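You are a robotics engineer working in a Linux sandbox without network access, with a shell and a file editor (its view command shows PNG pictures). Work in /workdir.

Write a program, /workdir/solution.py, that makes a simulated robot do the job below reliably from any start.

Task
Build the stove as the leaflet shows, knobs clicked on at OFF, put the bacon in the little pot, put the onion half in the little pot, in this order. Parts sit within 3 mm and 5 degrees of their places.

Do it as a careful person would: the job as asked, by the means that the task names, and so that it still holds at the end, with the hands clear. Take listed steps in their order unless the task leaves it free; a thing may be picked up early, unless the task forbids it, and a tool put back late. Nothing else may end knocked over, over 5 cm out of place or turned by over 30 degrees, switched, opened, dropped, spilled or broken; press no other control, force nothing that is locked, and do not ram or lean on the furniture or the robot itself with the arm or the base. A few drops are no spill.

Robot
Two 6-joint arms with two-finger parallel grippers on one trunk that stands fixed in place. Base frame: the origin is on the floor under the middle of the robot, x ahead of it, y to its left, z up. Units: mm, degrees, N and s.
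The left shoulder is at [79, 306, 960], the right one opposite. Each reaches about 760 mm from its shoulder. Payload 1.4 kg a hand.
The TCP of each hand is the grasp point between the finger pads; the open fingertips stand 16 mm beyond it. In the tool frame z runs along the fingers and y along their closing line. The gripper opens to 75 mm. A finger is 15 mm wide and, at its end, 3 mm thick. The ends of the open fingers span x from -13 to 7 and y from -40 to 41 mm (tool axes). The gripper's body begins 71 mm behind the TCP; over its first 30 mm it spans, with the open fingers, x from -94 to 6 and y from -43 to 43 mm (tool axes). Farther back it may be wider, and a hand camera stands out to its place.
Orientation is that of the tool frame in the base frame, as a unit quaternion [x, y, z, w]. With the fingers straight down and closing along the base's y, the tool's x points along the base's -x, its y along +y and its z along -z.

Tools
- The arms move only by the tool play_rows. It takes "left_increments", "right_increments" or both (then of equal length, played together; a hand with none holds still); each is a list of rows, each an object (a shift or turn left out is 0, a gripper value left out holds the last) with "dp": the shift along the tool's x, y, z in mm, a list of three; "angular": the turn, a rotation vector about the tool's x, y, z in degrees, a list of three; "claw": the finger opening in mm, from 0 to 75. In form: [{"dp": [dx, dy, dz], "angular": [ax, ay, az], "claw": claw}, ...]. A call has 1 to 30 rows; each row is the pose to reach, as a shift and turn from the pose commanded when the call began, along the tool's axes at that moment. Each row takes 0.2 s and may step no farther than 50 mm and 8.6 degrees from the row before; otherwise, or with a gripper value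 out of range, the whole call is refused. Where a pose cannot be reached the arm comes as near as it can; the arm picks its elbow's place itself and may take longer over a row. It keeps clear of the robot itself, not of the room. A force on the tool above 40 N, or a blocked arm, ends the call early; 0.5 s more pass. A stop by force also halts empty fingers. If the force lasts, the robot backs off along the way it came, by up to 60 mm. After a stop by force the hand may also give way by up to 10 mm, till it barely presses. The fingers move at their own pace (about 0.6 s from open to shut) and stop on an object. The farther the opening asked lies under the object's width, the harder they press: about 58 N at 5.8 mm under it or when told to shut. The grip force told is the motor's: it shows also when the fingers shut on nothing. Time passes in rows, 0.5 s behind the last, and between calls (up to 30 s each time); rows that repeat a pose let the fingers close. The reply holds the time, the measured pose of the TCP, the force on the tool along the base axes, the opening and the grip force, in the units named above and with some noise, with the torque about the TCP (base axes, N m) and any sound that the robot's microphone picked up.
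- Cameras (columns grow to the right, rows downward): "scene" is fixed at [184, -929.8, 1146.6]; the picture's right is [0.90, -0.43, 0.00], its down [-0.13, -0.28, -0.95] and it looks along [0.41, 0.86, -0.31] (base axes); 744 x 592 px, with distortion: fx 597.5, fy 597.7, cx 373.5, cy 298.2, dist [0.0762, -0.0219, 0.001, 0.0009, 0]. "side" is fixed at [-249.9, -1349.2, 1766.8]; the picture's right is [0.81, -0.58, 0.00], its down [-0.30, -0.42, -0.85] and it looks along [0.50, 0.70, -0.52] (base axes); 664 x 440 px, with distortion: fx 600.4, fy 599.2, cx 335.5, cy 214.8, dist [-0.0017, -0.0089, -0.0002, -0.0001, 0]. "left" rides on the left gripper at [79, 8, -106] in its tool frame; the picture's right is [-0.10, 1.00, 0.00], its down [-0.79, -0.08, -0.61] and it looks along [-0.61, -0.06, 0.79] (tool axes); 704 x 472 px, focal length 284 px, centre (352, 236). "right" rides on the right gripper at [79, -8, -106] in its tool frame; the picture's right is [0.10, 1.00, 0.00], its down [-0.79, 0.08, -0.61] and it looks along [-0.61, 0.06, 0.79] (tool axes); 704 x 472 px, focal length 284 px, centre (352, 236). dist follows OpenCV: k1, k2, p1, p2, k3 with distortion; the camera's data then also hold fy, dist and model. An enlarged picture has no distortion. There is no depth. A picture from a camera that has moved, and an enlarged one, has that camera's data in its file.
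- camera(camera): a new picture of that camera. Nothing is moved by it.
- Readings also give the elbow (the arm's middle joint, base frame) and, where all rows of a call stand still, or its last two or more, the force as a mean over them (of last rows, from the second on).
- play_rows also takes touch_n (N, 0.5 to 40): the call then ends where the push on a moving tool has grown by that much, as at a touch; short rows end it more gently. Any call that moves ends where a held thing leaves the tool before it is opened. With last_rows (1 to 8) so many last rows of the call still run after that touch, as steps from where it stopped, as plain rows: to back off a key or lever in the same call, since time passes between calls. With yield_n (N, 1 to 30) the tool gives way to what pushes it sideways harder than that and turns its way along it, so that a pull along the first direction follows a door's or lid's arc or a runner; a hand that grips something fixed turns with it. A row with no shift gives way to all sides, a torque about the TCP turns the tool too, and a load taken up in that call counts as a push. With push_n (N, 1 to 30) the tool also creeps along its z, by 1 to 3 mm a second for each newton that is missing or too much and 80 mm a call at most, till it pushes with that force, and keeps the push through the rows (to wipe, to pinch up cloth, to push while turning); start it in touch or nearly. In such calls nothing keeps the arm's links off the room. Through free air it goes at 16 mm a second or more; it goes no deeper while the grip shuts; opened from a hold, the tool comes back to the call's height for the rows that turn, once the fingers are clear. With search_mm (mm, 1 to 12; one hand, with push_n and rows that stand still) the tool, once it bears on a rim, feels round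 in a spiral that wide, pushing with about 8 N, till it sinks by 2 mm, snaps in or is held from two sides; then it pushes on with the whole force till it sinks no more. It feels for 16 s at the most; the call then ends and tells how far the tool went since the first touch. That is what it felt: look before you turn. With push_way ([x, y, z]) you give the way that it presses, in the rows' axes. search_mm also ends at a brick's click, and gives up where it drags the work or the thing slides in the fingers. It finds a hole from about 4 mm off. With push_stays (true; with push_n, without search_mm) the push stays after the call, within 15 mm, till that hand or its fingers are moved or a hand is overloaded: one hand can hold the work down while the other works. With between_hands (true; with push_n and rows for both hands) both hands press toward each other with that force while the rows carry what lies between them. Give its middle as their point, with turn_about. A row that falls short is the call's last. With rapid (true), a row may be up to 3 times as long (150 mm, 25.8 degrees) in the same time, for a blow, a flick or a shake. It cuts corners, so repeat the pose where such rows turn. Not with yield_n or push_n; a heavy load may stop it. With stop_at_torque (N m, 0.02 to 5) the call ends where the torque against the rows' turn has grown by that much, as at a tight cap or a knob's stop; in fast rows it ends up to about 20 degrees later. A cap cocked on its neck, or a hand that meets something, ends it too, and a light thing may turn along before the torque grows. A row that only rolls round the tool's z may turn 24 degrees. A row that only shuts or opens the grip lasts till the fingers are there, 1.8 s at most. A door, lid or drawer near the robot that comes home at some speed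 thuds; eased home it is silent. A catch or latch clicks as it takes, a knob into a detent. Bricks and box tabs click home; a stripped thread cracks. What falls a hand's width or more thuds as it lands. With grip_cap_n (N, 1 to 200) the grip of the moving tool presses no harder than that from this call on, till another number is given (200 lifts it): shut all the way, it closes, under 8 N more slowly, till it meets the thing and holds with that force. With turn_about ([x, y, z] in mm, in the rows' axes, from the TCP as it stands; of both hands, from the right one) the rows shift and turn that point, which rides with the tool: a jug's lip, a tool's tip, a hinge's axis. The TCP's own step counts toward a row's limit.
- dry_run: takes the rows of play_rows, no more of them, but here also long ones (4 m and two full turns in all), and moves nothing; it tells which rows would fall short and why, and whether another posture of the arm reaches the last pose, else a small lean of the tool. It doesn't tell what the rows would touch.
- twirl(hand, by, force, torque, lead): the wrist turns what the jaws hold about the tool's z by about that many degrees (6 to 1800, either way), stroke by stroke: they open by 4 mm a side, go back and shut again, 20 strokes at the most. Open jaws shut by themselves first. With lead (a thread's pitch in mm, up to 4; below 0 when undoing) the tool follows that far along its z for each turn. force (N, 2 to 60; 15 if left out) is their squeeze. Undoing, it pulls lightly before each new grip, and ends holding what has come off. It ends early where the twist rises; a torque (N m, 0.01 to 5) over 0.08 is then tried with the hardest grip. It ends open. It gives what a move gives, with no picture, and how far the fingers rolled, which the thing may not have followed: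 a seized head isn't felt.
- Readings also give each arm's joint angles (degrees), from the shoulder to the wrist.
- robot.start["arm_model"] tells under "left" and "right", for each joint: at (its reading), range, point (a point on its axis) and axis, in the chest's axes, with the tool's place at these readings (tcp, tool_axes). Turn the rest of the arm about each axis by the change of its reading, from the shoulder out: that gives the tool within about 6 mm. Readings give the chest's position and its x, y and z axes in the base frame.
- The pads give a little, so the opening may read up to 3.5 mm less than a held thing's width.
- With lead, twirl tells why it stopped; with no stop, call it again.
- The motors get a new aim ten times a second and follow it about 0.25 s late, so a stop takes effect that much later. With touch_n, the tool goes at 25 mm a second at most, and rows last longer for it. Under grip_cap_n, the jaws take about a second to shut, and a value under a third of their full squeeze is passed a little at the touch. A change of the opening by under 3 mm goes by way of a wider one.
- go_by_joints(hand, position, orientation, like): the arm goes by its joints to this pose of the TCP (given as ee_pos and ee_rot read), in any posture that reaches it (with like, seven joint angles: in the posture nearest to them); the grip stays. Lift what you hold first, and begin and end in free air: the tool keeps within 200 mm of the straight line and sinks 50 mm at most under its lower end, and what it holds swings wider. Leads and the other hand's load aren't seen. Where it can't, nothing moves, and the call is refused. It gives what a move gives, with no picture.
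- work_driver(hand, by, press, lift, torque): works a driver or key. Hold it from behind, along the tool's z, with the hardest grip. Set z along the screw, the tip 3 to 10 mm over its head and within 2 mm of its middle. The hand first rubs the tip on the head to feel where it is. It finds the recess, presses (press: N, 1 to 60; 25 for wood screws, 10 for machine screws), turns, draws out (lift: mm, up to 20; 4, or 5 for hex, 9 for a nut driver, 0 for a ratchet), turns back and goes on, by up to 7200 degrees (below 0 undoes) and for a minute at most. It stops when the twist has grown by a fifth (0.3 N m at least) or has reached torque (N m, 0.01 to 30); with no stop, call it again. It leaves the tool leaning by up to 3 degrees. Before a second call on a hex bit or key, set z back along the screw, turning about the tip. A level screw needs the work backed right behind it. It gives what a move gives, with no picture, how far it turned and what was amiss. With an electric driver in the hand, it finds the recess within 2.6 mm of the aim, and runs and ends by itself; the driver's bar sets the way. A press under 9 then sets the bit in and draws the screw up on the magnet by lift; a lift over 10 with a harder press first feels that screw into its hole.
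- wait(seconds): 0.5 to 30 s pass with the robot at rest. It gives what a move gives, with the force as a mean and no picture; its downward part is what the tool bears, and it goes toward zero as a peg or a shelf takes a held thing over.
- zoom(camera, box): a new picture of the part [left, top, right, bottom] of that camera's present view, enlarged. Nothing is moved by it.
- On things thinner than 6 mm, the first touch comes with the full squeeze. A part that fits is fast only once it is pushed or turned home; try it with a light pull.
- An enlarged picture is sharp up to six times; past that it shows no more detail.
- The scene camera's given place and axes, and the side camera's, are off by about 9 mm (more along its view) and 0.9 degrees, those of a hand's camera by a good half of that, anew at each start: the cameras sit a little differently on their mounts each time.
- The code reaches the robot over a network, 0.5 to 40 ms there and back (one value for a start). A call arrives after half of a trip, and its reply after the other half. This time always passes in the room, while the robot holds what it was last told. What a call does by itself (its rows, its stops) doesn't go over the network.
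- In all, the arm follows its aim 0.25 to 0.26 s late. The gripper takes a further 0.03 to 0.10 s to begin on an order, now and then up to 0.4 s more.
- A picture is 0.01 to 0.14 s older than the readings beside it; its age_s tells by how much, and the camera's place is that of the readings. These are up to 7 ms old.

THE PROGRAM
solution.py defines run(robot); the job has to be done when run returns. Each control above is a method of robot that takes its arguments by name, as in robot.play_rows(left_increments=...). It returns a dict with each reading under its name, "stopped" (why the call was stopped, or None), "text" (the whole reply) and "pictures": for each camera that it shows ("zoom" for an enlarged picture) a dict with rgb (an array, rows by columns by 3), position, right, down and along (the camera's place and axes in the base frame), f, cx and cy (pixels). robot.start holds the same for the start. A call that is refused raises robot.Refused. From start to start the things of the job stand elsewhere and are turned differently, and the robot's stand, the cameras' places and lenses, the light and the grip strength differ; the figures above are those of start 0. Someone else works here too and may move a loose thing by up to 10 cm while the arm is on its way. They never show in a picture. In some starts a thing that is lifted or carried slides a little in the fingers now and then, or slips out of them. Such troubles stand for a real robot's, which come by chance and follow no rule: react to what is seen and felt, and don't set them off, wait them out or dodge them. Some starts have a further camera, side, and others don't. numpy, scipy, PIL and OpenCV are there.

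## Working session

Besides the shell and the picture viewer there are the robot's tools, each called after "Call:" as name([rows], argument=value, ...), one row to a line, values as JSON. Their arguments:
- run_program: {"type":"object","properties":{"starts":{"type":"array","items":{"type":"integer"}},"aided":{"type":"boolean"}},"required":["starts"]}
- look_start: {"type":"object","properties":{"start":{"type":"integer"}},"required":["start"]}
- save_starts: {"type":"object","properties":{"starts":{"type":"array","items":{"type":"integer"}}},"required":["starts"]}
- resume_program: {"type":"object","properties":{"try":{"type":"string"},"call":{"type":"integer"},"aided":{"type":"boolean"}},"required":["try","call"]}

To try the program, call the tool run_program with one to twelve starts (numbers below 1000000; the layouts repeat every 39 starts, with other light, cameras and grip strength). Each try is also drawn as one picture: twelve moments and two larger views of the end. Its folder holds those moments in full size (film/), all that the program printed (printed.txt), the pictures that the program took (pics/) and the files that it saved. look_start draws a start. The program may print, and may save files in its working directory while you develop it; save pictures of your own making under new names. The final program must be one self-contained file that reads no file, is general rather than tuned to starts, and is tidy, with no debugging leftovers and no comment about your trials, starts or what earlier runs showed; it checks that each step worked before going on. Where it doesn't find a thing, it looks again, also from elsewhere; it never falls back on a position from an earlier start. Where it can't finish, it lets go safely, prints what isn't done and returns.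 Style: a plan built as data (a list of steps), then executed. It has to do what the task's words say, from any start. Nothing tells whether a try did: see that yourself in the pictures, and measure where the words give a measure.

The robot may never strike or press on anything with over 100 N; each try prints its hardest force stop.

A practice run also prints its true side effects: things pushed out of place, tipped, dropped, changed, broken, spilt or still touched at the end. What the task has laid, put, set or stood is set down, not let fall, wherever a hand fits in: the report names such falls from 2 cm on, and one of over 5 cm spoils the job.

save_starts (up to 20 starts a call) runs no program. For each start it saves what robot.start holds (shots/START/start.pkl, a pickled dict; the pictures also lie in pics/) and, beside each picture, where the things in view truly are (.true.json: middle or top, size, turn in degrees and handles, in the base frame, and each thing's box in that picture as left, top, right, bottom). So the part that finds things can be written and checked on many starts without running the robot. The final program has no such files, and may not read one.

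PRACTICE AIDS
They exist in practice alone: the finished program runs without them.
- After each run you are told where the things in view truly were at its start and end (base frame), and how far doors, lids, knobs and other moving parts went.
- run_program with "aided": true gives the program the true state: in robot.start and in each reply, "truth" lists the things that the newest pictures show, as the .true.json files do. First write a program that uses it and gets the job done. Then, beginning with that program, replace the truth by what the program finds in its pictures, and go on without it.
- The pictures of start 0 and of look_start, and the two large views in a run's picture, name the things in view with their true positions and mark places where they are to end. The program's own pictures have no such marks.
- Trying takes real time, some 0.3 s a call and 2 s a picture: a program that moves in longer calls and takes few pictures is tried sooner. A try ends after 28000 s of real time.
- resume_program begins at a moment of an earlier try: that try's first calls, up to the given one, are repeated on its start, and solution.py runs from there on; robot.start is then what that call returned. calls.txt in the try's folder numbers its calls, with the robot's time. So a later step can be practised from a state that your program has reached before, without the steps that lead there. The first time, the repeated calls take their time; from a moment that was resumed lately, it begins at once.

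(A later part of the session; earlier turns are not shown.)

```bash
cd /workdir && cat src/80_actions.py src/90_run.py
```

```text
# ---------------------------------------------------------------- doing the work

# Stances of a hand: azimuth (outward) and distance from its shoulder, height, tilt and twist.
PARKED = (35, 250, 1000, 0, 0)
LOOKOUTS = ((12, 225, 1000, -8, 0), (12, 380, 1020, 3, 0), (-35, 400, 1020, 5, 0), (-35, 235, 1000, -8, 0))
MORE_LOOKOUTS = ((28, 300, 990, -5, -25), (-10, 310, 960, -5, 0), (-55, 330, 980, 0, 20))
FAST, STEADY, SLOW = 45, 18, 7
TRIES = 9

# Where a part is aimed, outward and sideways of its place, each time that it has not found its guide.
PROBES = ((0, 0, 0), (0, 0, 0), (-1.8, 0, 0), (1.8, 0, 0), (0, 1.8, 0), (0, -1.8, 0))


class Builder:
    """Looks at the table and moves the parts, one arm at a time."""

    def __init__(self, robot):
        self.calibration = Calibration()
        self.arms = [Arm(robot, hand, self.calibration) for hand in SIDES]
        self.scene = Scene(self.calibration)
        self.working, self.aim, self.last_seen, self.stove_lost = self.arms[0], None, None, False
        self.ruled_out, self.begun, self.troubled = [], None, False

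    # -- moving

    def travel(self, arm, goal, **options):
        """Lift the hand, take it over whatever stands in its way, and bring it down to a pose."""
        self.use(arm)
        start, points, routes = arm.tool, hand_points(OPEN), []
        if arm.held:
            underside = np.vstack([circle(arm.held.kind.radius, 0, 24), circle(arm.held.kind.radius / 2, 0)])
            points = np.vstack([points, np.c_[carry(arm.grip, underside), np.zeros(len(underside))]])
        blocks = self.scene.blocks(arm.held)
        for height in max(start[2, 3] + 15, goal[2, 3]) + np.arange(0, 200, 15):
            up, down = arm.straight(start, 0, height - start[2, 3]), arm.straight(goal, height - goal[2, 3], 0)
            across = np.array([arm.pose_of(joints) for joints in np.linspace(up[-1], down[0], 30)])
            crowded = ((25 - gaps(blocks, across, points, enough=25.0).min(1)) ** 2).sum()
            routes.append((crowded + height / 3, up, down))
            if crowded < 5:
                break
        _, up, down = min(routes, key=lambda route: route[0])
        arm.trim = np.zeros(6)
        arm.glide((up[1:], STEADY), (down[:1], FAST), (down[1:], STEADY), **options)

    def stand(self, arm, azimuth, distance, height, *more):
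        """Take the open hand to a stance, or as much higher as it takes to keep clear."""
        if not self.scene.boards:
            self.use(arm)
            return arm.glide(([arm.stance(azimuth, distance, height, *more)], FAST), rest=2)
        tools = np.array([arm.pose_of(arm.stance(azimuth, distance, height + up, *more)) for up in range(0, 106, 15)])
        free = gaps(self.scene.blocks(), tools, hand_points(OPEN), enough=20.0).min(0)
        return self.travel(arm, tools[np.argmax(free)], rest=2, claw=OPEN)

    def use(self, arm):
        """Make room for this arm by parking the other one."""
        if self.working is not arm:
            self.stand(self.working, *PARKED)
        self.working = arm

    # -- looking

    def look_round(self, arm, stances):
        views = []
        for stance in stances:
            self.stand(arm, *stance)
            views.append(arm.look())
        return views

    def look_down(self, arm, point, height, short=15, tilt=5, twist=0, size=None):
        """A view from a hand at that height above a point, and short of it."""
        way = (point - shoulder(arm.side))[:2]
        azimuth, distance = arm.side * heading(way) - twist / 5, max(length(way) - short, 235)
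        self.stand(arm, azimuth, distance, point[2] + height, tilt, twist, point)
        return arm.look(point, size)

    def sight_stove(self, view):
        """Correct the calibration by the stove as the view shows it; give the fit."""
        fit = fit_stove(self.scene, view)
        debug_note("   stove", fit.score, fit.count, difference(fit.frame, self.scene.stove))  #DBG
        if fit.score > GOOD_FIT:
            self.calibration.absorb(view, fit)
        return fit

    def discover_stove(self, arm):
        """Look round for the stove, wherever it stands; give the views."""
        views, found = [], []
        for stances in (LOOKOUTS, MORE_LOOKOUTS):
            views += self.look_round(arm, stances)
            found += [(find_stove(view), view) for view in views[len(found):]]
            fit, view = max(found, key=lambda pair: (pair[0].score - 0.3) * pair[0].count)
            if fit.score > GOOD_FIT and fit.count > 300:
                self.calibration.put_stove(fit.frame)
                self.calibration.absorb(view, fit)
                self.stove_lost = False
                return views
        raise Trouble(f"the {arm.hand} camera does not show the stove")

    def calibrate(self, arm, views):
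        """Look at the stove from three sides, and take in the other views of it as well; give all views."""
        close = []
        for how in ((190, 60, 10, 0), (140, 70, 10, 35), (140, 120, 25, -35)):
            close.append(self.look_down(arm, self.scene.stove[:3, 3], *how))
            self.sight_stove(close[-1])
        for view in views:
            self.calibration.moved(arm.side, math.inf)
            self.sight_stove(arm.place(view))
        return views + close

    def survey(self):
        """Find the stove, the boards and the parts."""
        for arm in self.arms:
            arm.anchor(arm.stance(*PARKED))
        self.scene.loose = []
        left, right = self.arms
        views = self.calibrate(left, self.discover_stove(left))
        views += self.calibrate(right, self.look_round(right, LOOKOUTS))
        boards = []
        for arm in self.arms:
            fit = find_board(self.scene, [view.arm.place(view) for view in views], arm.side)
            if fit.score < POOR_FIT:
                views += self.look_round(arm, MORE_LOOKOUTS)
                fit = find_board(self.scene, views, arm.side)
            boards.append(fit.frame)
            debug_note("board", fit.score, fit.frame[:3, 3] - self.scene.stove[:3, 3])  #DBG
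        self.scene.boards = boards
        self.take_stock(views)
        self.search(MORE_LOOKOUTS)
        debug_note("survey", self.calibration.state[:4], [(t.kind.name, t.frame[:3, 3]) for t in self.scene.loose])  #DBG
        return True

    def examine(self, kinds, place):
        """Go and look whether a part of these kinds lies at a place; give the score and the part."""
        arm = min(self.arms, key=lambda arm: length(place - shoulder(arm.side)) - 60 * (arm is self.working))
        view = self.look_down(arm, place, 115, size=2 * kinds[0].radius + 80)
        score, thing = identify(self.scene, [view], kinds, place, closely=True)
        debug_fit("examine", view, thing.kind, Fit(thing.frame, score, 0, None), pose(None, place), [])  #DBG
        return score, thing

    def take_stock(self, views):
        """Search the views for all parts whose places are not known, and look closely at what is in doubt."""
        scene = self.scene
        for kinds, _ in PARTS:
            name = kinds[0].name
            for match, score, thing in find_parts(scene, views, kinds) if scene.lacking(name) else ():
                place = thing.frame[:3, 3]
                tried = any(other == name and length(there - place) < 20 for other, there in self.ruled_out)
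                if tried or not scene.lacking(name) or scene.taken(thing.kind, thing.frame) or match + 2 * score < 0.8:
                    continue
                if score < (GOOD_FIT if match > 0.7 else GOOD_FIT + 0.1):
                    score, thing = self.examine(kinds, place)
                if score > GOOD_FIT and not scene.taken(thing.kind, thing.frame):
                    scene.loose.append(thing)
                else:
                    self.ruled_out.append((name, place))

    def search(self, *rounds):
        """While parts are lacking, look for them: where one was last seen, then from the rounds of stances."""
        place, self.last_seen = self.last_seen, None
        if place is not None and self.scene.lacking():
            self.take_stock([self.look_down(self.working, place, 190, short) for short in (70, -30)])
        for stances, arm in itertools.product(rounds, sorted(self.arms, key=lambda arm: arm is not self.working)):
            if self.scene.lacking():
                self.take_stock(self.look_round(arm, stances))
        self.ruled_out = []

    def forget(self, thing):
        """Count a part as lacking, to be looked for round its last place."""
        self.scene.loose.remove(thing)
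        self.last_seen, self.aim = self.scene.grounded(thing.frame[None, :2, 3])[0], None

    def inspect(self, arm, thing):
        """Measure a loose part from close by."""
        kind, scene, place = thing.kind, self.scene, thing.frame[:3, 3]
        view = arm.look(carry(thing.frame, UP * kind.height / 2), 2 * kind.radius + 60)
        others = [(STOVE, scene.stove), *scene.bodies(thing)]
        fit = fit_part(scene, [view], kind, [thing.frame, *scene.rests(kind, place, yaw_of(thing.frame))], 12, others)
        if fit.score < GOOD_FIT + 0.15:
            free = refine([view], [(kind.shape, HOME)], thing.frame, spread(4, 5), others)
            turned = fit_any_turn(scene, [view], kind, place, 25, others)
            fit = fit_askew(view, kind, best_fit([fit, turned, free._replace(score=free.score - 0.06)]), others)
        if kind is POT:
            fit = fit_handles([view], fit, others, thing.frame)
        debug_fit("inspect", view, kind, fit, thing.frame, others)  #DBG
        if fit.score < GOOD_FIT:
            self.forget(thing)
            raise Trouble(f"the {kind.name} is not where it was")
        thing.frame = fit.frame

    def measure_grip(self, view):
        """Find how the held part sits in the hand."""
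        arm = view.arm
        fit = fit_in_hand(view, arm.held.kind, arm.tool, arm.grip)
        debug_fit("in hand", view, arm.held.kind, fit, arm.tool @ arm.grip, [], arm.tool)  #DBG
        if fit.score < GOOD_FIT:
            raise Trouble(f"the {arm.held.kind.name} does not show in the hand")
        arm.grip = inverse(arm.tool) @ fit.frame

    def find_food(self, view, thing, landing):
        """Measure a piece of food that should lie at landing; tell whether it is in the pot."""
        scene, kinds = self.scene, next(kinds for kinds, _ in PARTS if kinds[0].name == thing.kind.name)
        score, seen = identify(scene, [view], kinds, scene.grounded((scene.stove @ landing)[None, :2, 3])[0], True, thing)
        debug_fit("check", view, seen.kind, Fit(seen.frame, score, 0, None), scene.stove @ landing, [])  #DBG
        if score > POOR_FIT:
            thing.kind, thing.frame = seen.kind, seen.frame
        return score > POOR_FIT and length((seen.frame - scene.stove @ scene.pot.frame)[:2, 3]) < POT_FLOOR_RADIUS

    def measure_seat(self, view, thing, landing):
        """Measure a part that should sit at landing; give how far it is off, or None if it does not show there."""
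        kind, scene = thing.kind, self.scene
        place, others = scene.stove @ landing, [(STOVE, scene.stove), *scene.bodies(thing)]
        tries = [place @ pose(rot_z(yaw)) for yaw in ((0, -8, 8) if kind.period else (0,))]
        fit = fit_near(view, kind, place, spread(2.5, (3, 3, 4)), others, tries, 15)
        if kind is POT:
            fit = fit_handles([view], fit, others)
        debug_fit("check", view, kind, fit, place, others, scene.stove)  #DBG
        if fit.score < GOOD_FIT:
            return None
        thing.frame = fit.frame
        off = difference(inverse(scene.stove) @ fit.frame, landing)
        return np.r_[off[:5], wrap(off[5], kind.period) if kind.period else 0.0]

    # -- handling

    def approach(self, things, step):
        """Bring a hand over the part that is easiest to take to its place, and plan its carry from a close look."""
        seen = None
        for _ in range(5):
            leg, thing = min(((plan_leg(self.scene, self.arms, thing, goals_of(self.scene, step, thing.kind)), thing)
                              for thing in things), key=lambda pair: pair[0].cost)
            debug_note(" leg", thing.kind.name, leg.arm.hand, leg.cost, "tilt", 180 - lean_of(leg.hold), "final", leg.final, leg.arm.joints_for(thing.frame @ leg.hold), leg.arm.joints_for(self.scene.stove @ leg.landing @ leg.hold))  #DBG
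            if leg.cost > UNSAFE_COST:
                self.forget(thing)
                raise Trouble(f"the {thing.kind.name} cannot be carried to its place from where it seems to be")
            things, self.aim = [thing], thing.frame @ leg.hold
            hover = thing.frame @ shift(z=HOVER) @ leg.hold
            off = difference(hover, leg.arm.tool)
            if seen is leg.arm and length(off[:3]) < 25 and length(off[3:]) < 25:
                return thing, leg
            self.travel(leg.arm, hover, claw=OPEN)
            self.inspect(leg.arm, thing)
            seen = leg.arm
        raise Trouble(f"no hold on the {thing.kind.name} was found")

    def take(self, thing, leg):
        """Close the fingers on a part."""
        arm, kind, tool = leg.arm, thing.kind, thing.frame @ leg.hold
        way = arm.straight(tool, 30, 0, thing.frame[:3, 2])
        arm.glide((way[:1], STEADY), (way[1:], SLOW), claw=opening(self.scene.blocks(thing), tool, leg.width))
        for _ in range(3):
            miss = difference(arm.tool, tool)
            debug_note("   take miss", miss)  #DBG
            if length(miss[:2]) < 1.8 and abs(miss[2] - 0.2) < 1.4 or miss[2] > 6:
                break
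            arm.correct(arm.aimed(np.zeros(3), tool[:3, 3]))
        if length(difference(arm.tool, tool)[:3]) > 5:
            raise Trouble(f"the fingers did not get round the {kind.name}")
        arm.play([arm.order], claw=0, grip_cap_n=kind.squeeze)
        debug_note("   gripped", arm.width, leg.width, arm.reply[arm.hand + "_finger_force"], difference(arm.tool, tool))  #DBG
        if not 0.78 * leg.width < arm.width < leg.width + 4.5:
            raise Trouble(f"the fingers did not close on the {kind.name}")
        arm.held, arm.grip, arm.heard = thing, inverse(arm.tool) @ thing.frame, ""
        arm.grip[1, 3] = inverse(leg.hold)[1, 3]

    def lower(self, arm, landing, entry):
        """Line the held part up over its guide and let it down; give how far it stays off its landing."""
        aim, shoulder_only = max(entry - 2.5, 0), np.eye(6)[1]
        first = arm.nearly(shift(z=aim) @ landing @ inverse(arm.grip))
        rise = shoulder_only / jacobian(arm.side, first, landing[:3, 3])[2, 1]
        arm.glide(([first + rise * (entry - aim + 7 if entry else 12)], SLOW))
        for _ in range(4):
            first = arm.aimed(arm.grip[:3, 3], landing[:3, 3] + aim * UP)
            debug_note("   line up", first - arm.joints)  #DBG
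            if np.abs(first - arm.joints)[3:].max() < 0.2:
                break
            arm.correct(np.where(shoulder_only, arm.joints, first))
        first = np.where(shoulder_only, first, arm.joints)
        if not entry:
            arm.correct(first + 6 * rise)
        misses = []
        for depth in (aim + 2, aim + 6) if entry else (1, 4):
            way = arm.straight(arm.pose_of(first), 0, -depth) if aim > 5 else [first, first - rise * depth]
            arm.glide((way[-1:] if misses else way, 0.6 * SLOW))
            misses.append(difference(arm.tool @ arm.grip, landing))
            debug_note("   lowered", misses[-1], arm.reply[arm.hand + "_wrist_force"])  #DBG
            if misses[-1][2] < (1.2 if entry else 1.8):
                break
        return np.r_[misses[0][:2], misses[-1][2]]

    def press(self, arm):
        """Push the held knob down, harder and harder, till it clicks."""
        seated = arm.joints
        for push in (6, 9, 11):
            if "snap" not in arm.heard:
                arm.follow([seated], push=push)
                debug_note("   push", push, difference(arm.tool, arm.pose_of(seated)), arm.reply[arm.hand + "_wrist_force"])  #DBG
        if "snap" not in arm.heard:
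            raise Trouble("the knob did not click")

    def set_down(self, leg):
        """Carry the held part to its landing and let it go there."""
        arm, scene, kind = leg.arm, self.scene, leg.arm.held.kind
        self.aim = scene.stove @ leg.landing @ leg.hold
        self.travel(arm, scene.stove @ leg.landing @ shift(z=leg.entry + 22) @ inverse(arm.grip))
        miss, outward = np.zeros(3), rot_z(heading(self.aim[:3, 3] - shoulder(arm.side)))
        for probe in PROBES if leg.entry else PROBES[:2]:
            view = arm.look()
            self.measure_grip(view)
            fit = self.sight_stove(view)
            if fit.count > 250 and fit.score < POOR_FIT:
                self.stove_lost = True
                raise Trouble("the stove is not where it was")
            aside = outward @ probe - 0.6 * miss * [1, 1, 0]
            miss = self.lower(arm, shift(*aside) @ scene.stove @ leg.landing, leg.entry)
            if miss[2] < (max(3.0, leg.entry / 2) if leg.entry and probe != PROBES[-1] else 7):
                break
            arm.glide((arm.straight(arm.tool, 0, leg.entry + 22 - miss[2]), STEADY))
        else:
            raise Trouble(f"the {kind.name} does not go down on its place")
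        if kind is KNOB and leg.final:
            self.press(arm)
        self.let_go(arm, leg.entry)

    def let_go(self, arm, entry=0.0):
        """Relax the arm, open the fingers and draw them back."""
        thing, arm.held, arm.trim = arm.held, None, np.zeros(6)
        arm.follow([arm.joints], rest=0)
        thing.frame = arm.tool @ arm.grip
        arm.play([arm.order], claw=opening(self.scene.blocks(thing), arm.tool, arm.width + 1.5))
        arm.glide((arm.straight(arm.tool, 0, 20), SLOW), (arm.straight(arm.tool, 35, entry + HOVER), STEADY))

    def check(self, arm, thing, landing):
        """Look at a part on the stove, from up to three sides; if it sits as it should, count it as built in."""
        scene, kind, self.aim, offs = self.scene, thing.kind, None, []
        arm.play([arm.order], claw=OPEN)
        for twist in (0, 35, -35):
            if twist or kind.name in (POT.name, *FOOD):
                view = self.look_down(arm, (scene.stove @ landing)[:3, 3], 140, 0 if kind.name in FOOD else 40, 5, twist)
            else:
                view = arm.look()
            self.sight_stove(view)
            if kind.name in FOOD:
                if self.find_food(view, thing, landing):
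                    return scene.build_in(thing, inverse(scene.stove) @ thing.frame)
            elif (off := self.measure_seat(view, thing, landing)) is not None:
                offs.append(off)
                off = np.mean(offs[-2:], 0)
                misfit = max(length(off[:2]) / 2.2, abs(off[2]) / 2.7, length(off[3:5]) / 3.5, abs(off[5]) / 3.8)
                if kind is KNOB or misfit < (0.7 if len(offs) == 1 and twist >= 0 else 1):
                    return scene.build_in(thing, nudged(landing, off * [1, 1, 0, 0, 0, 1]))
                if len(offs) > 1 and misfit > 1.5:
                    break
        raise Trouble(f"the {kind.name} does not sit right")

    def check_again(self, step):
        """Look whether the part of an earlier step still sits right; if not, it counts as loose again."""
        thing = next(thing for thing in self.scene.built if thing.kind.name == step.name)
        seats = [step.seat @ pose(rot_z(yaw)) for yaw in range(0, 360, thing.kind.period)]
        landing = min(seats, key=lambda seat: length(difference(seat, thing.frame)))
        self.scene.built.remove(thing)
        self.scene.loose.append(thing)
        thing.frame = self.scene.stove @ thing.frame
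        self.check(self.working, thing, landing)

    def recover(self):
        """After trouble: put back what the hand still holds, draw the hand back and give it a fresh order."""
        arm = self.working
        if self.aim is not None:
            arm.shunned.append(self.aim)
        self.aim = None
        if arm.held and arm.width < 2:
            arm.held.frame = arm.tool @ arm.grip
            self.forget(arm.held)
        elif arm.held:
            try:
                arm.glide((arm.straight(arm.tool, 0, 15), SLOW))
                self.travel(arm, shift(z=25) @ arm.held.frame @ inverse(arm.grip))
                self.lower(arm, arm.held.frame, 0.0)
                self.let_go(arm)
            except Trouble as trouble:
                print(trouble)
        arm.held, arm.trim = None, np.zeros(6)
        arm.play([arm.order], claw=min(arm.width + 10, OPEN))
        arm.glide((arm.straight(arm.tool, 0, 45), STEADY))
        arm.anchor(arm.motors)

    def persist(self, action, *arguments):
        """Repeat an action till it tells whether it has worked, and recover from each trouble on the way."""
        for _ in range(TRIES):
            try:
                if self.troubled:
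                    self.recover()
                    self.troubled = False
                if (outcome := action(*arguments)) is not None:
                    return outcome
            except Trouble as trouble:
                print(trouble)
                debug_note("TROUBLE", trouble)  #DBG
                self.troubled = True
        return False

    def work_on(self, step):
        """Take a step of the plan one carry further; tell whether it is done, or None while it goes on."""
        scene = self.scene
        debug_note("STEP", step.words, time.time() - DBG["t0"])  #DBG
        if step.again and any(thing.kind.name == step.name for thing in scene.built):
            self.check_again(step)
            return True
        if self.stove_lost:
            self.calibrate(self.working, self.discover_stove(self.working))
        if self.last_seen is not None or not any(loose.kind.name == step.name for loose in scene.loose):
            self.search(LOOKOUTS, MORE_LOOKOUTS)
        things = [loose for loose in scene.loose if loose.kind.name == step.name]
        if not things:
            return False
        begun = [loose for loose in things if loose is self.begun or loose.frame[2, 3] > scene.table + 40]
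        thing, leg = self.approach(begun or things, step)
        self.begun = thing
        self.take(thing, leg)
        self.set_down(leg)
        if leg.final:
            self.check(leg.arm, thing, leg.landing)
            return True
        thing.frame = pose(rot_z(yaw_of(thing.frame)), scene.grounded(thing.frame[None, :2, 3])[0])
        return None

    def retire(self):
        """Park the working arm."""
        self.use(None)
        return True


# ---------------------------------------------------------------- the plan

# seat is the part's pose on the stove (None: in the pot); entry is how high above it the part meets its guide.
# A step marked again looks at a part that is in its place already, and sets it anew only if it has shifted.
Step = namedtuple("Step", "words name seat entry again", defaults=(False,))

PLAN = [
    Step("click the left knob on at OFF", KNOB.name, shift(*STEMS[0], 3.3), 12.7),
    Step("click the right knob on at OFF", KNOB.name, shift(*STEMS[1], 3.3), 12.7),
    Step("put an alloy base on the left tube", BASE.name, shift(*BURNERS[0], 5.0), 14.2),
    Step("put an alloy base on the right tube", BASE.name, shift(*BURNERS[1], 5.0), 14.2),
    Step("put a brass ring on the left base", RING.name, shift(*BURNERS[0], 16.6), 6.6),
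    Step("put a brass ring on the right base", RING.name, shift(*BURNERS[1], 16.6), 6.6),
    Step("put a black cover on the left ring", COVER.name, shift(*BURNERS[0], 23.8), 4.5),
    Step("put a black cover on the right ring", COVER.name, shift(*BURNERS[1], 23.8), 4.5),
    Step("put a pan support round the left burner", SUPPORT.name, shift(*BURNERS[0], 0.0), 4.9),
    Step("put a pan support round the right burner", SUPPORT.name, shift(*BURNERS[1], 0.0), 4.9),
    Step("put the little pot on the right support", POT.name, shift(*BURNERS[1], 49.9), 0.0),
    Step("put the bacon in the little pot", BACON.name, None, 0.0),
    Step("put the onion half in the little pot", ONION.name, None, 0.0),
    Step("see that the little pot still sits right", POT.name, shift(*BURNERS[1], 49.9), 0.0, True),
]


def run(robot):
    robot = debug_start(robot)  #DBG
    builder, done = Builder(robot), 0
    if builder.persist(builder.survey):
        while done < len(PLAN) and builder.persist(builder.work_on, PLAN[done]):
            done += 1
    builder.persist(builder.retire)
    for step in PLAN[done:]:
        print("not done:", step.words)
```

```bash
cd /workdir && cat src/60_seeing.py src/50_arm.py
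```

```text
# ---------------------------------------------------------------- finding things in pictures

GOOD_FIT, POOR_FIT = 0.45, 0.36


def best_fit(fits):
    return max(fits, key=lambda fit: fit.score, default=Fit(HOME, 0.0, 0, None))


def fit_stove_about(view, frame, turns, bodies=((STOVE, HOME),), others=()):
    """The best fit of the stove some centimetres round a pose, turned by about one of the angles."""
    starts = slide(view, bodies, [frame @ pose(rot_z(yaw)) for yaw in turns], 60, others, grain=3, keep=3)
    fits = [refine([view], bodies, start, spread(15, 4), others, reach=8) for _, start in starts]
    return best_fit(fit for fit in fits if fit.count > 100)


def find_stove(view):
    """The best fit of the stove anywhere within reach."""
    places = floor_grid((250, -500), (800, 700), 16)
    origins = np.dstack([places, np.full(places.shape[:2], WORKTOP + STOVE_HEIGHT)])
    turns = [yaw + half for yaw in range(-12, 13, 6) for half in (0, 180)]
    yaws = range(0, 180, 12)
    likely = likely_places(colour_match([view], STOVE_COLOURS, origins, yaws), origins, yaws, 3)
    return best_fit(fit_stove_about(view, frame, turns) for _, frame in likely)


def fit_stove(scene, view):
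    """The stove, with the parts that are fast on it, near where it is expected in the view."""
    arm, doubt = view.arm, np.sqrt(np.diag(scene.calibration.doubt(view)))
    fast = [thing for thing in scene.built if thing.kind.name not in (POT.name, *FOOD)]
    bodies = [(STOVE, HOME)] + [(thing.kind.shape, thing.frame) for thing in fast]
    others = scene.bodies(arm.held, *fast) + ([(arm.held.kind.shape, arm.tool @ arm.grip)] if arm.held else [])
    if doubt[:3].max() > 8:
        return fit_stove_about(view, scene.stove, range(-8, 9, 4), bodies, others)
    prior = spread(3 * doubt[:3] + 1, 3 * doubt[3:] + 0.4)
    starts = slide(view, bodies, [scene.stove], 4 * doubt[:3].max() + 6, others, grain=2, keep=2)
    fits = [refine([view], bodies, scene.stove, prior, others, 6 if doubt[:3].max() > 3 else 3, start)
            for _, start in starts]
    return best_fit(fit for fit in fits if fit.count > 40)


def fit_near(view, kind, expected, prior, others, tries, reach):
    """The fit of a part that should be at expected; where that is poor, the tries are slid over the view."""
    bodies = [(kind.shape, HOME)]
    fit = refine([view], bodies, expected, prior, others, reach=2.5)
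    if fit.score > GOOD_FIT + 0.15:
        return fit
    return best_fit([fit] + [refine([view], bodies, start, 4 * prior, others, reach=2)
                             for _, start in slide(view, bodies, tries, reach, others, keep=4)])


def fit_in_hand(view, kind, tool, grip):
    """The fit of a held part, which may have turned or slid between the pads."""
    def refined(expected, start, freedom):
        rates = np.kron(np.eye(2), tool[:3, :3]) @ lever(np.eye(3), expected[:3, 3])
        prior = rates @ spread((3 * freedom, 0.7, 3 * freedom), (2.5, 4 * freedom, 2.5)) @ rates.T
        return refine([view], bodies, tool @ expected, prior, reach=2.5, start=start)

    bodies = [(kind.shape, HOME)]
    fits = [refined(grip, None, 1)]
    if fits[0].score < GOOD_FIT + 0.18:
        turns = itertools.product((0, -4, 4), sorted(range(-24, 25, 4), key=abs), (0, -4, 4))
        tries = [tool @ pose(turn(angles)) @ grip for angles in turns]
        fits += [refined(grip, start, 3) for reach in (3, 14) for _, start in slide(view, bodies, tries, reach, keep=5)]
    return best_fit(fit for fit in fits if abs((inverse(tool) @ fit.frame @ inverse(grip))[1, 3]) < 3.5)


def fit_handles(views, fit, others, known=None):
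    """The pot's fit turned to where its handles show clearly; else as it is known to be turned, or with a poor score."""
    bodies, fixed = [(POT.shape, HOME)], spread(0.3, (0.2, 0.2, 4))
    fits = [refine(views, bodies, fit.frame @ pose(rot_z(yaw)), fixed, others, reach=2) for yaw in range(0, 180, 6)]
    worths, yaws = np.array([((turned.score - 0.3) * turned.count, yaw_of(turned.frame)) for turned in fits]).T
    best = np.argmax(worths)
    if worths[best] > worths[np.abs(wrap(yaws - yaws[best], 180)) > 10].max() + 8:
        return refine(views, bodies, fits[best].frame, spread(1.5, (0.5, 0.5, 2)), others, reach=1.5)
    if known is not None and length((fit.frame - known)[:2, 3]) < 8:
        return fit._replace(frame=fit.frame @ pose(rot_z(yaw_of(known) - yaw_of(fit.frame))))
    return fit._replace(score=min(fit.score, POOR_FIT))


def find_board(scene, views, side):
    """The best fit of a board on that side of the stove."""
    middle, yaws = scene.stove[:2, 3] + [0, side * 390], range(-8, 9, 2)
    places = floor_grid(middle - 200, middle + 200, 4)
    origins = np.dstack([places, np.full(places.shape[:2], scene.table)])
    prior, others = spread((15, 15, 0.5), (0.1, 0.1, 3)), [(STOVE, scene.stove)]
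    return best_fit(refine(views, [(BOARD, HOME)], frame, prior, others, reach=8)
                    for _, frame in likely_places(outline_match(views, BOARD_OUTLINE, origins, yaws), origins, yaws, 8))


def fit_part(scene, views, kind, frames, reach, others, keep=4):
    """The best fit of a part that rests as one of the frames does, within reach (mm) of there."""
    view, bodies, fits = views[0], [(kind.shape, HOME)], []
    eye = view.frame[:3, 3]
    for _, start in slide(view, bodies, frames, reach, others, grain=1.5, keep=keep):
        height = min(frames, key=lambda frame: np.abs(frame - start)[:3, :3].sum())[2, 3]
        place = eye + (start[:3, 3] - eye) * (height - eye[2]) / (start[2, 3] - eye[2])
        for rest in scene.rests(kind, place, yaw_of(start)):
            if abs(lean_of(rest) - lean_of(start)) < 16:
                place = eye + (start[:3, 3] - eye) * (rest[2, 3] - eye[2]) / (start[2, 3] - eye[2])
                lean, slack = (6.0, 3.0) if lean_of(rest) > 1 else (0.6, 1.0)
                prior = spread((6, 6, slack), (lean, lean, 12 if kind.period else lean))
                fit = refine(views, bodies, pose(rest[:3, :3], place), prior, others, reach=2.5)
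                fits.append(fit._replace(score=fit.score - 0.002 * lean))
    return best_fit(fits)


def fit_any_turn(scene, views, kind, place, reach, others):
    """The best fit of a part near a place, however it is turned."""
    yaws = range(0, kind.period, 15 if kind.radius < 40 else 8) or [0]
    frames = [rest for yaw in yaws for rest in scene.rests(kind, place, yaw)]
    fit = fit_part(scene, views, kind, frames, reach, others, keep=4 if kind.period else 2)
    if kind.period and kind is not POT and fit.score > 0.2:
        frames = [fit.frame @ pose(rot_z(yaw)) for yaw in yaws]
        fit = best_fit([fit, fit_part(scene, views, kind, frames, 2, others)])
    return fit


def fit_askew(view, kind, fit, others):
    """The fit as it is if it is good; else the best one near it, however the part leans."""
    if fit.score > GOOD_FIT + 0.12 or not fit.count:
        return fit
    lean, bodies = math.degrees(math.atan(0.85 * BOARD_HEIGHT / kind.radius)), [(kind.shape, HOME)]
    leans = [turn(rot_z(way)[0] * lean * share) for way in range(0, 360, 30) for share in (0.5, 1.1)]
    yaws = yaw_of(fit.frame) + np.array([0, -7, 7] if kind.period else [0])
    frames = [fit.frame] + [pose(leant @ rot_z(yaw), fit.frame[:3, 3]) for leant in leans for yaw in yaws]
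    free = best_fit(refine([view], bodies, start, spread(4, 5), others)
                    for _, start in slide(view, bodies, frames, 10, others, keep=6))
    return best_fit([fit, free._replace(score=free.score - 0.04)])


def clearest_views(views, kind, place, others):
    """The few views that show most of a part at that place, the best first."""
    def worth(view):
        return len(view.contour([(kind.shape, pose(None, place))], others)) / length(view.frame[:3, 3] - place)

    ranked = sorted(((worth(view), view) for view in views), key=lambda pair: -pair[0])
    return [view for value, view in ranked[:3] if value > 0.4 * ranked[0][0]]


def identify(scene, views, kinds, place, closely=False, itself=None):
    """The best (score, part) near a place for a part that lies in one of these ways."""
    others = [(STOVE, scene.stove)] + [body for body in scene.bodies(itself) if length(body[1][:3, 3] - place) < 220]
    clear, found = clearest_views(views, kinds[0], place, others), [(0.0, Thing(kinds[0], shift(*place)))]
    for kind in kinds if clear else ():
        fit = fit_any_turn(scene, clear, kind, place, 25 if closely else 14, others)
        fit = fit_askew(clear[0], kind, fit, others) if closely else fit
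        fit = fit_handles(clear, fit, others) if kind is POT and fit.score > 0.3 else fit
        found.append((fit.score, Thing(kind, fit.frame)))
    return max(found, key=lambda pair: pair[0])


def find_parts(scene, views, kinds):
    """What may be parts of these kinds, where no known thing is, as (colour match, score, part); the best first."""
    low, high = scene.extent()
    origins = scene.grounded(floor_grid((max(low[0] - 110, 180), low[1] - 230), high + [0, 170], 5))
    found = []
    for match, frame in likely_places(colour_match(views, kinds[0].colours, origins, [0]), origins, [0], 16):
        if len(found) < scene.lacking(kinds[0].name) + 3 and match > 0.1 and not scene.taken(kinds[0], frame):
            found.append((match, *identify(scene, views, kinds, frame[:3, 3])))
            debug_note("candidate", found[-1][2].kind.name, frame[:3, 3], match, found[-1][1], found[-1][2].frame[:3, 3], lean_of(found[-1][2].frame), yaw_of(found[-1][2].frame))  #DBG
    return sorted(found, key=lambda entry: -entry[0] - 2 * entry[1])


# ---------------------------------------------------------------- where the arms truly are

class Calibration:
    """A Kalman filter for the stove's place and for all that the motors' readings leave out.

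    Each arm has 24 numbers: joint offsets, its footing, its tool's fitting, and offsets that hold for the
    present posture alone. Every sight of the stove corrects them, and the stove's top defines the level.
    """

    LASTING = [1, 1, 1, 3.5, 2.8, 2.8] + [6, 5, 2, 0.3, 1.0, 0.3] + [0.5, 0.5, 0.5, 0.2, 0.2, 0.15]
    PASSING = np.array([0.07, 0.06, 0.06, 0.1, 0.1, 0.09])
    STOVE_DOUBT = np.array([100.0, 100.0, 10.0, 20.0])

    def __init__(self):
        self.state = np.zeros(52)
        self.covariance = np.diag(np.r_[self.STOVE_DOUBT, np.tile(np.r_[self.LASTING, self.PASSING], 2)] ** 2)

    @staticmethod
    def share(side):
        return slice(4, 28) if side > 0 else slice(28, 52)

    def errors(self, side):
        return self.state[self.share(side)].reshape(4, 6)

    @property
    def stove(self):
        return pose(rot_z(self.state[3]), self.state[:3])

    def put_stove(self, frame):
        """Forget where the stove stood and start from this pose."""
        self.state[:4] = *frame[:3, 3], yaw_of(frame)
        self.covariance[:4] = self.covariance[:, :4] = 0
        self.covariance[:4, :4] = np.diag(self.STOVE_DOUBT ** 2)

    def moved(self, side, travel):
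        kept = 0.95 * math.exp(-travel / 25)
        passing = slice(self.share(side).stop - 6, self.share(side).stop)
        self.state[passing] *= kept
        self.covariance[passing] *= kept
        self.covariance[:, passing] *= kept
        self.covariance[passing, passing] += (1 - kept ** 2) * np.diag(self.PASSING ** 2)

    def sensitivity(self, view):
        """How the stove's pose as the view places it, less its estimate, changes with each number."""
        arm, point = view.arm, self.state[:3]
        joints = view.angles + arm.offsets
        tool, by_joints = arm.pose_of(joints), jacobian(arm.side, joints, point)
        result = np.zeros((6, 52))
        result[[0, 1, 2, 5], [0, 1, 2, 3]] = -1
        result[:, self.share(arm.side)] = np.hstack(
            [by_joints, lever(np.eye(3), point - shoulder(arm.side)), lever(tool[:3, :3], point - tool[:3, 3]), by_joints])
        return result

    def doubt(self, view):
        """Covariance of where the stove will show in the view."""
        rates = self.sensitivity(view)
        return rates @ self.covariance @ rates.T

    def absorb(self, view, fit):
        seen, before = inverse(view.frame) @ fit.frame, self.state.copy()
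        for _ in range(3):
            miss, rates = difference(view.arm.place(view).frame @ seen, self.stove), self.sensitivity(view)
            gain = self.covariance @ rates.T @ np.linalg.inv(rates @ self.covariance @ rates.T + 4 * fit.covariance)
            self.state = before - gain @ (miss - rates @ (self.state - before))
        self.covariance -= gain @ rates @ self.covariance
        self.covariance = (self.covariance + self.covariance.T) / 2
        view.arm.place(view)


# ---------------------------------------------------------------- moving an arm

class Trouble(Exception):
    """A step did not go as planned; the arm has to draw back and look again."""


class Arm:
    """One arm, steered joint by joint so that each joint's friction, play and sag can be made up for."""

    FRICTION, FRICTION_PER_TORQUE = np.array([0.3, 0.24, 0.33, 0.62, 0.67, 0.72]), np.array([0, 0.11, 0.09, 0.3, 0, 0])
    BIAS = np.array([0.0, -0.14, -0.14, -0.04, 0.0, 0.0])
    PLAY = np.array([0.17, 0.05, 0.01, 0.02, 0.08, 0.06])
    SAG = np.array([0.0, 0.06, 0.0, 0.72, 0.68, 0.0])
    GIVE = np.array([0.72, 0.72, 0.72, 5.7, 5.7, 5.7])
    LEAST_STEP = np.array([0.12, 0.35, 0.5, 0.4, 0.3, 0.4])

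    def __init__(self, robot, hand, calibration):
        self.robot, self.hand, self.side, self.calibration = robot, hand, SIDES[hand], calibration
        self.held, self.grip, self.heard, self.shunned = None, HOME, "", []
        self.slack, self.trim = np.zeros(6), np.zeros(6)
        self.order = self.motors = backward(self.side, self.reading(robot.start))
        self.width = robot.start[hand + "_width"]
        picture = robot.start["pictures"][hand]
        self.nominal_mount = inverse(self.reading(robot.start)) @ camera_frame(picture)
        self.mount_score, self.mount = camera_mount(picture, self.nominal_mount, self.width)

    def reading(self, reply):
        return pose(Rotation.from_quat(reply[self.hand + "_ee_rot"]).as_matrix(), reply[self.hand + "_ee_pos"])

    def turned_to(self, motors):
        self.slack = np.clip(self.slack - (motors - self.motors), -self.PLAY, self.PLAY)
        self.motors = motors

    @property
    def offsets(self):
        errors = self.calibration.errors(self.side)
        return errors[0] + errors[3]

    def burden(self, joints, push=0.0):
        """Torques from the held part's weight, and from pushing it down with so many newtons."""
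        weight = self.held.kind.weight if self.held else 0.0
        return (weight - push) * load_torques(self.side, joints, self.grip[:3, 3])

    @property
    def angles(self):
        return self.motors + self.slack + self.SAG * (weight_torques(self.side, self.motors) + self.burden(self.motors))

    @property
    def joints(self):
        return self.angles + self.offsets

    @property
    def tool(self):
        return self.pose_of(self.joints)

    def ends(self):
        errors, foot = self.calibration.errors(self.side), pose(None, shoulder(self.side))
        return nudged(foot, errors[1]) @ inverse(foot), nudged(HOME, errors[2])

    def pose_of(self, joints):
        footing, fitting = self.ends()
        return footing @ forward(self.side, joints) @ fitting

    def joints_for(self, tools):
        footing, fitting = self.ends()
        return backward(self.side, inverse(footing) @ tools @ inverse(fitting))

    def spare(self, joints):
        return spare_travel(joints - self.offsets)

    def nearly(self, tool, pivot=None, least_bend=25):
        """Joints for a pose, with the tool leant outward, about itself or a pivot, by as much as it takes to reach."""
        about = shift(*tool[:3, 3] if pivot is None else pivot)
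        axis = np.cross(unit((about[:3, 3] - shoulder(self.side)) * [1, 1, 0]), UP)
        leans = np.tile(HOME, (350, 1, 1))
        leans[:, :3, :3] = Rotation.from_rotvec(np.outer(np.arange(350) / 10, axis), True).as_matrix()
        joints = self.joints_for(about @ leans @ inverse(about) @ tool) - self.offsets
        lacking = np.maximum(STRETCHED + least_bend - joints[:, 2], 0) + np.maximum(joints[:, 3] - HIGHEST[3], 0)
        return np.clip(joints[np.argmin(lacking)], LOWEST, HIGHEST) + self.offsets

    def stance(self, azimuth, distance, height, tilt, twist, pivot=None):
        """Joints for an easy pose given from the shoulder, with angles counted away from the other arm."""
        place = shoulder(self.side) * [1, 1, 0] + rot_z(self.side * azimuth) @ [distance, 0, height]
        return self.nearly(pose(pointing(self.side * (azimuth + twist), tilt), place), pivot, 36)

    def straight(self, tool, first, last, way=UP):
        """Joint waypoints on a line from a pose, from one distance along it to another."""
        distances = np.linspace(first, last, 2 + int(abs(last - first) / 15))
        return [self.nearly(shift(*way * distance) @ tool) for distance in distances]

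    def aimed(self, point, target):
        """Joints that bring a point of the tool to a target by the shoulder and the wrist alone."""
        joints, used = self.joints, [1, 3, 4]
        for _ in range(3):
            now = carry(self.pose_of(joints), point)
            joints[used] += np.linalg.solve(jacobian(self.side, joints, now)[:3, used], target - now)
        return joints

    def blend(self, motors, tool):
        """Take in a reading of the joints and one of the tool's pose."""
        rates = jacobian(self.side, motors, tool[:3, 3])
        miss = difference(tool, forward(self.side, motors))
        self.turned_to(motors + np.linalg.solve(rates.T @ rates + np.eye(6), rates.T @ miss))

    def call(self, control, **arguments):
        """Use a control that moves the arm, and take in the readings that it gives."""
        try:
            reply = control(**arguments)
        except self.robot.Refused as refusal:
            raise Trouble(f"the {self.hand} arm cannot move: {refusal}") from refusal
        before = self.motors
        self.blend(np.delete(reply[self.hand + "_joint angles"], 2), self.reading(reply))
        self.calibration.moved(self.side, np.abs(self.motors - before).sum())
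        self.width = reply[self.hand + "_width"]
        self.heard += str(reply.get("heard", ""))
        self.reply = reply  #DBG
        return reply

    def anchor(self, motors):
        """Give the arm an order in absolute terms, from which all later rows count."""
        motors = np.clip(motors, LOWEST, HIGHEST)
        tool = forward(self.side, motors)
        reply = self.call(self.robot.go_by_joints, hand=self.hand, like=np.insert(motors, 2, 0.0).tolist(),
                          position=tool[:3, 3].tolist(), orientation=Rotation.from_matrix(tool[:3, :3]).as_quat().tolist())
        self.order = self.motors if reply["stopped"] else motors

    def rows_between(self, start, end):
        """The joint orders after start up to end, in steps that a row can take."""
        step = difference(forward(self.side, end), forward(self.side, start))
        if length(step[:3]) < 49.5 and length(step[3:]) < 8.5:
            return [end]
        middle = (start + end) / 2
        return self.rows_between(start, middle) + self.rows_between(middle, end)

    def play(self, orders, claw=None, **options):
        """Play joint orders, one for each row."""
        steps = [step for start, end in zip([self.order, *orders], orders) for step in self.rows_between(start, end)]
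        for chunk in np.array_split(steps, math.ceil(len(steps) / 30)):
            origin = inverse(forward(self.side, self.order))
            moves = [origin @ forward(self.side, order) for order in chunk]
            rows = [{"dp": move[:3, 3].tolist(), "angular": turn_of(move[:3, :3]).tolist()} for move in moves]
            if claw is not None:
                rows[0]["claw"] = float(claw)
            reply = self.call(self.robot.play_rows, **{self.hand + "_increments": rows}, **options)
            debug_play(self, reply)  #DBG
            fell_short = re.search(rf"as far as the arm can: row [\d, ]*\b{len(rows)} \(", reply["text"])
            self.order = self.motors if reply["stopped"] or fell_short else chunk[-1]
            if reply["stopped"] or fell_short:
                raise Trouble(f"the {self.hand} arm did not get there: {reply['stopped'] or 'out of reach'}")

    def follow(self, path, rest=1, push=0.0, **options):
        """Follow joint angles row by row, each joint ordered ahead by what its friction will take."""
        now, ways, orders = self.joints, np.zeros(6), []
        for joints in path:
            moving = (np.sign(joints - now) * ways > 0) | (np.abs(joints - now) > 0.4 * self.LEAST_STEP)
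            ways, now = np.where(moving, np.sign(joints - now), ways), np.where(moving, joints, now)
            torques = weight_torques(self.side, now) + self.burden(now)
            motors = now - self.offsets - self.SAG * torques + np.where(ways, ways * self.PLAY, -self.slack)
            friction = self.FRICTION + self.FRICTION_PER_TORQUE * np.abs(torques)
            orders.append(motors + ways * friction + self.BIAS + self.trim - self.GIVE * self.burden(now, push))
        self.play(orders + orders[-1:] * rest, **options)
        self.slack = np.where(ways, -ways * self.PLAY, self.slack)
        self.calibration.moved(self.side, np.abs(np.diff(path, axis=0)).sum())
        debug_follow(self, motors, ways, path, push)  #DBG

    def correct(self, joints):
        """Make a small move in free air; what the joints stay behind is added to the next orders."""
        asked = np.abs(joints - self.joints) > 0.4 * self.LEAST_STEP
        self.follow([joints])
        behind = np.clip((joints - self.joints) * asked, -2, 2)
        self.trim = self.trim + 0.8 * (behind - np.clip(behind, -0.12, 0.12))

    def timed(self, waypoints, pace):
        """Rows along joint waypoints at pace mm a row, starting and ending gently.

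        The nearer the elbow is to its stretch, the slower it has to turn, or it swings past its reading.
        """
        dense = np.vstack([np.linspace(a, b, 2 + int(np.abs(b - a).max() / 3), endpoint=False)
                           for a, b in zip(waypoints, waypoints[1:])] + [waypoints[-1]])
        tools = [forward(self.side, joints) for joints in dense]
        steps = np.array([difference(a, b) for a, b in zip(tools[1:], tools)])
        steps = np.maximum(np.linalg.norm(steps[:, :3], axis=1), 5.8 * np.linalg.norm(steps[:, 3:], axis=1))
        for_elbow = np.abs(np.diff(300 / np.maximum(dense[:, 2] - STRETCHED, 8)))
        rows = np.r_[0, np.cumsum(np.maximum(steps / pace, for_elbow) + 1e-6)]
        speeds = np.arange(math.ceil(rows[-1] + 1.5)) + 0.5
        speeds = np.minimum(np.minimum(speeds, speeds[::-1]) / 1.8, 1)
        marks = np.cumsum(speeds) / speeds.sum() * rows[-1]
        marks = np.r_[marks, np.full(3 * (dense[-1, 2] < 40), rows[-1])]
        return list(np.stack([np.interp(marks, rows, column) for column in dense.T], 1))

    def glide(self, *legs, **options):
        """Move along legs, each given as (joint waypoints, pace)."""
        path = [self.joints]
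        for waypoints, pace in legs:
            path += self.timed([path[-1], *waypoints], pace)
        self.follow(path[1:], **options)

    def place(self, view):
        view.frame = self.pose_of(view.angles + self.offsets) @ self.mount
        return view

    def look(self, at=None, size=None):
        """A picture from the hand: all of its view, or size mm round a point."""
        if size is None:
            reply = self.robot.camera(camera=self.hand)
        else:
            lens = self.robot.start["pictures"][self.hand]
            whole = np.array(lens["rgb"].shape[1::-1])
            local = carry(inverse(self.tool @ self.mount), at)
            half = whole / 2 * np.clip(lens["f"] * size / max(local[2], 1.0) / whole[1], 1 / 6, 1)
            middle = np.clip(local[:2] / max(local[2], 1.0) * lens["f"] + whole / 2, half, whole - half)
            box = np.r_[middle - half, middle + half].round().astype(int).tolist()
            reply = self.robot.zoom(camera=self.hand, box=box)
        picture = reply["pictures"][self.hand if size is None else "zoom"]
        self.blend(self.motors, camera_frame(picture) @ inverse(self.nominal_mount))
        view = View(picture)
        view.arm, view.angles = self, self.angles
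        view.blind = gripper_mask(self.place(view), self.tool, self.width)
        debug_look(self, view, picture, reply)  #DBG
        return view
```

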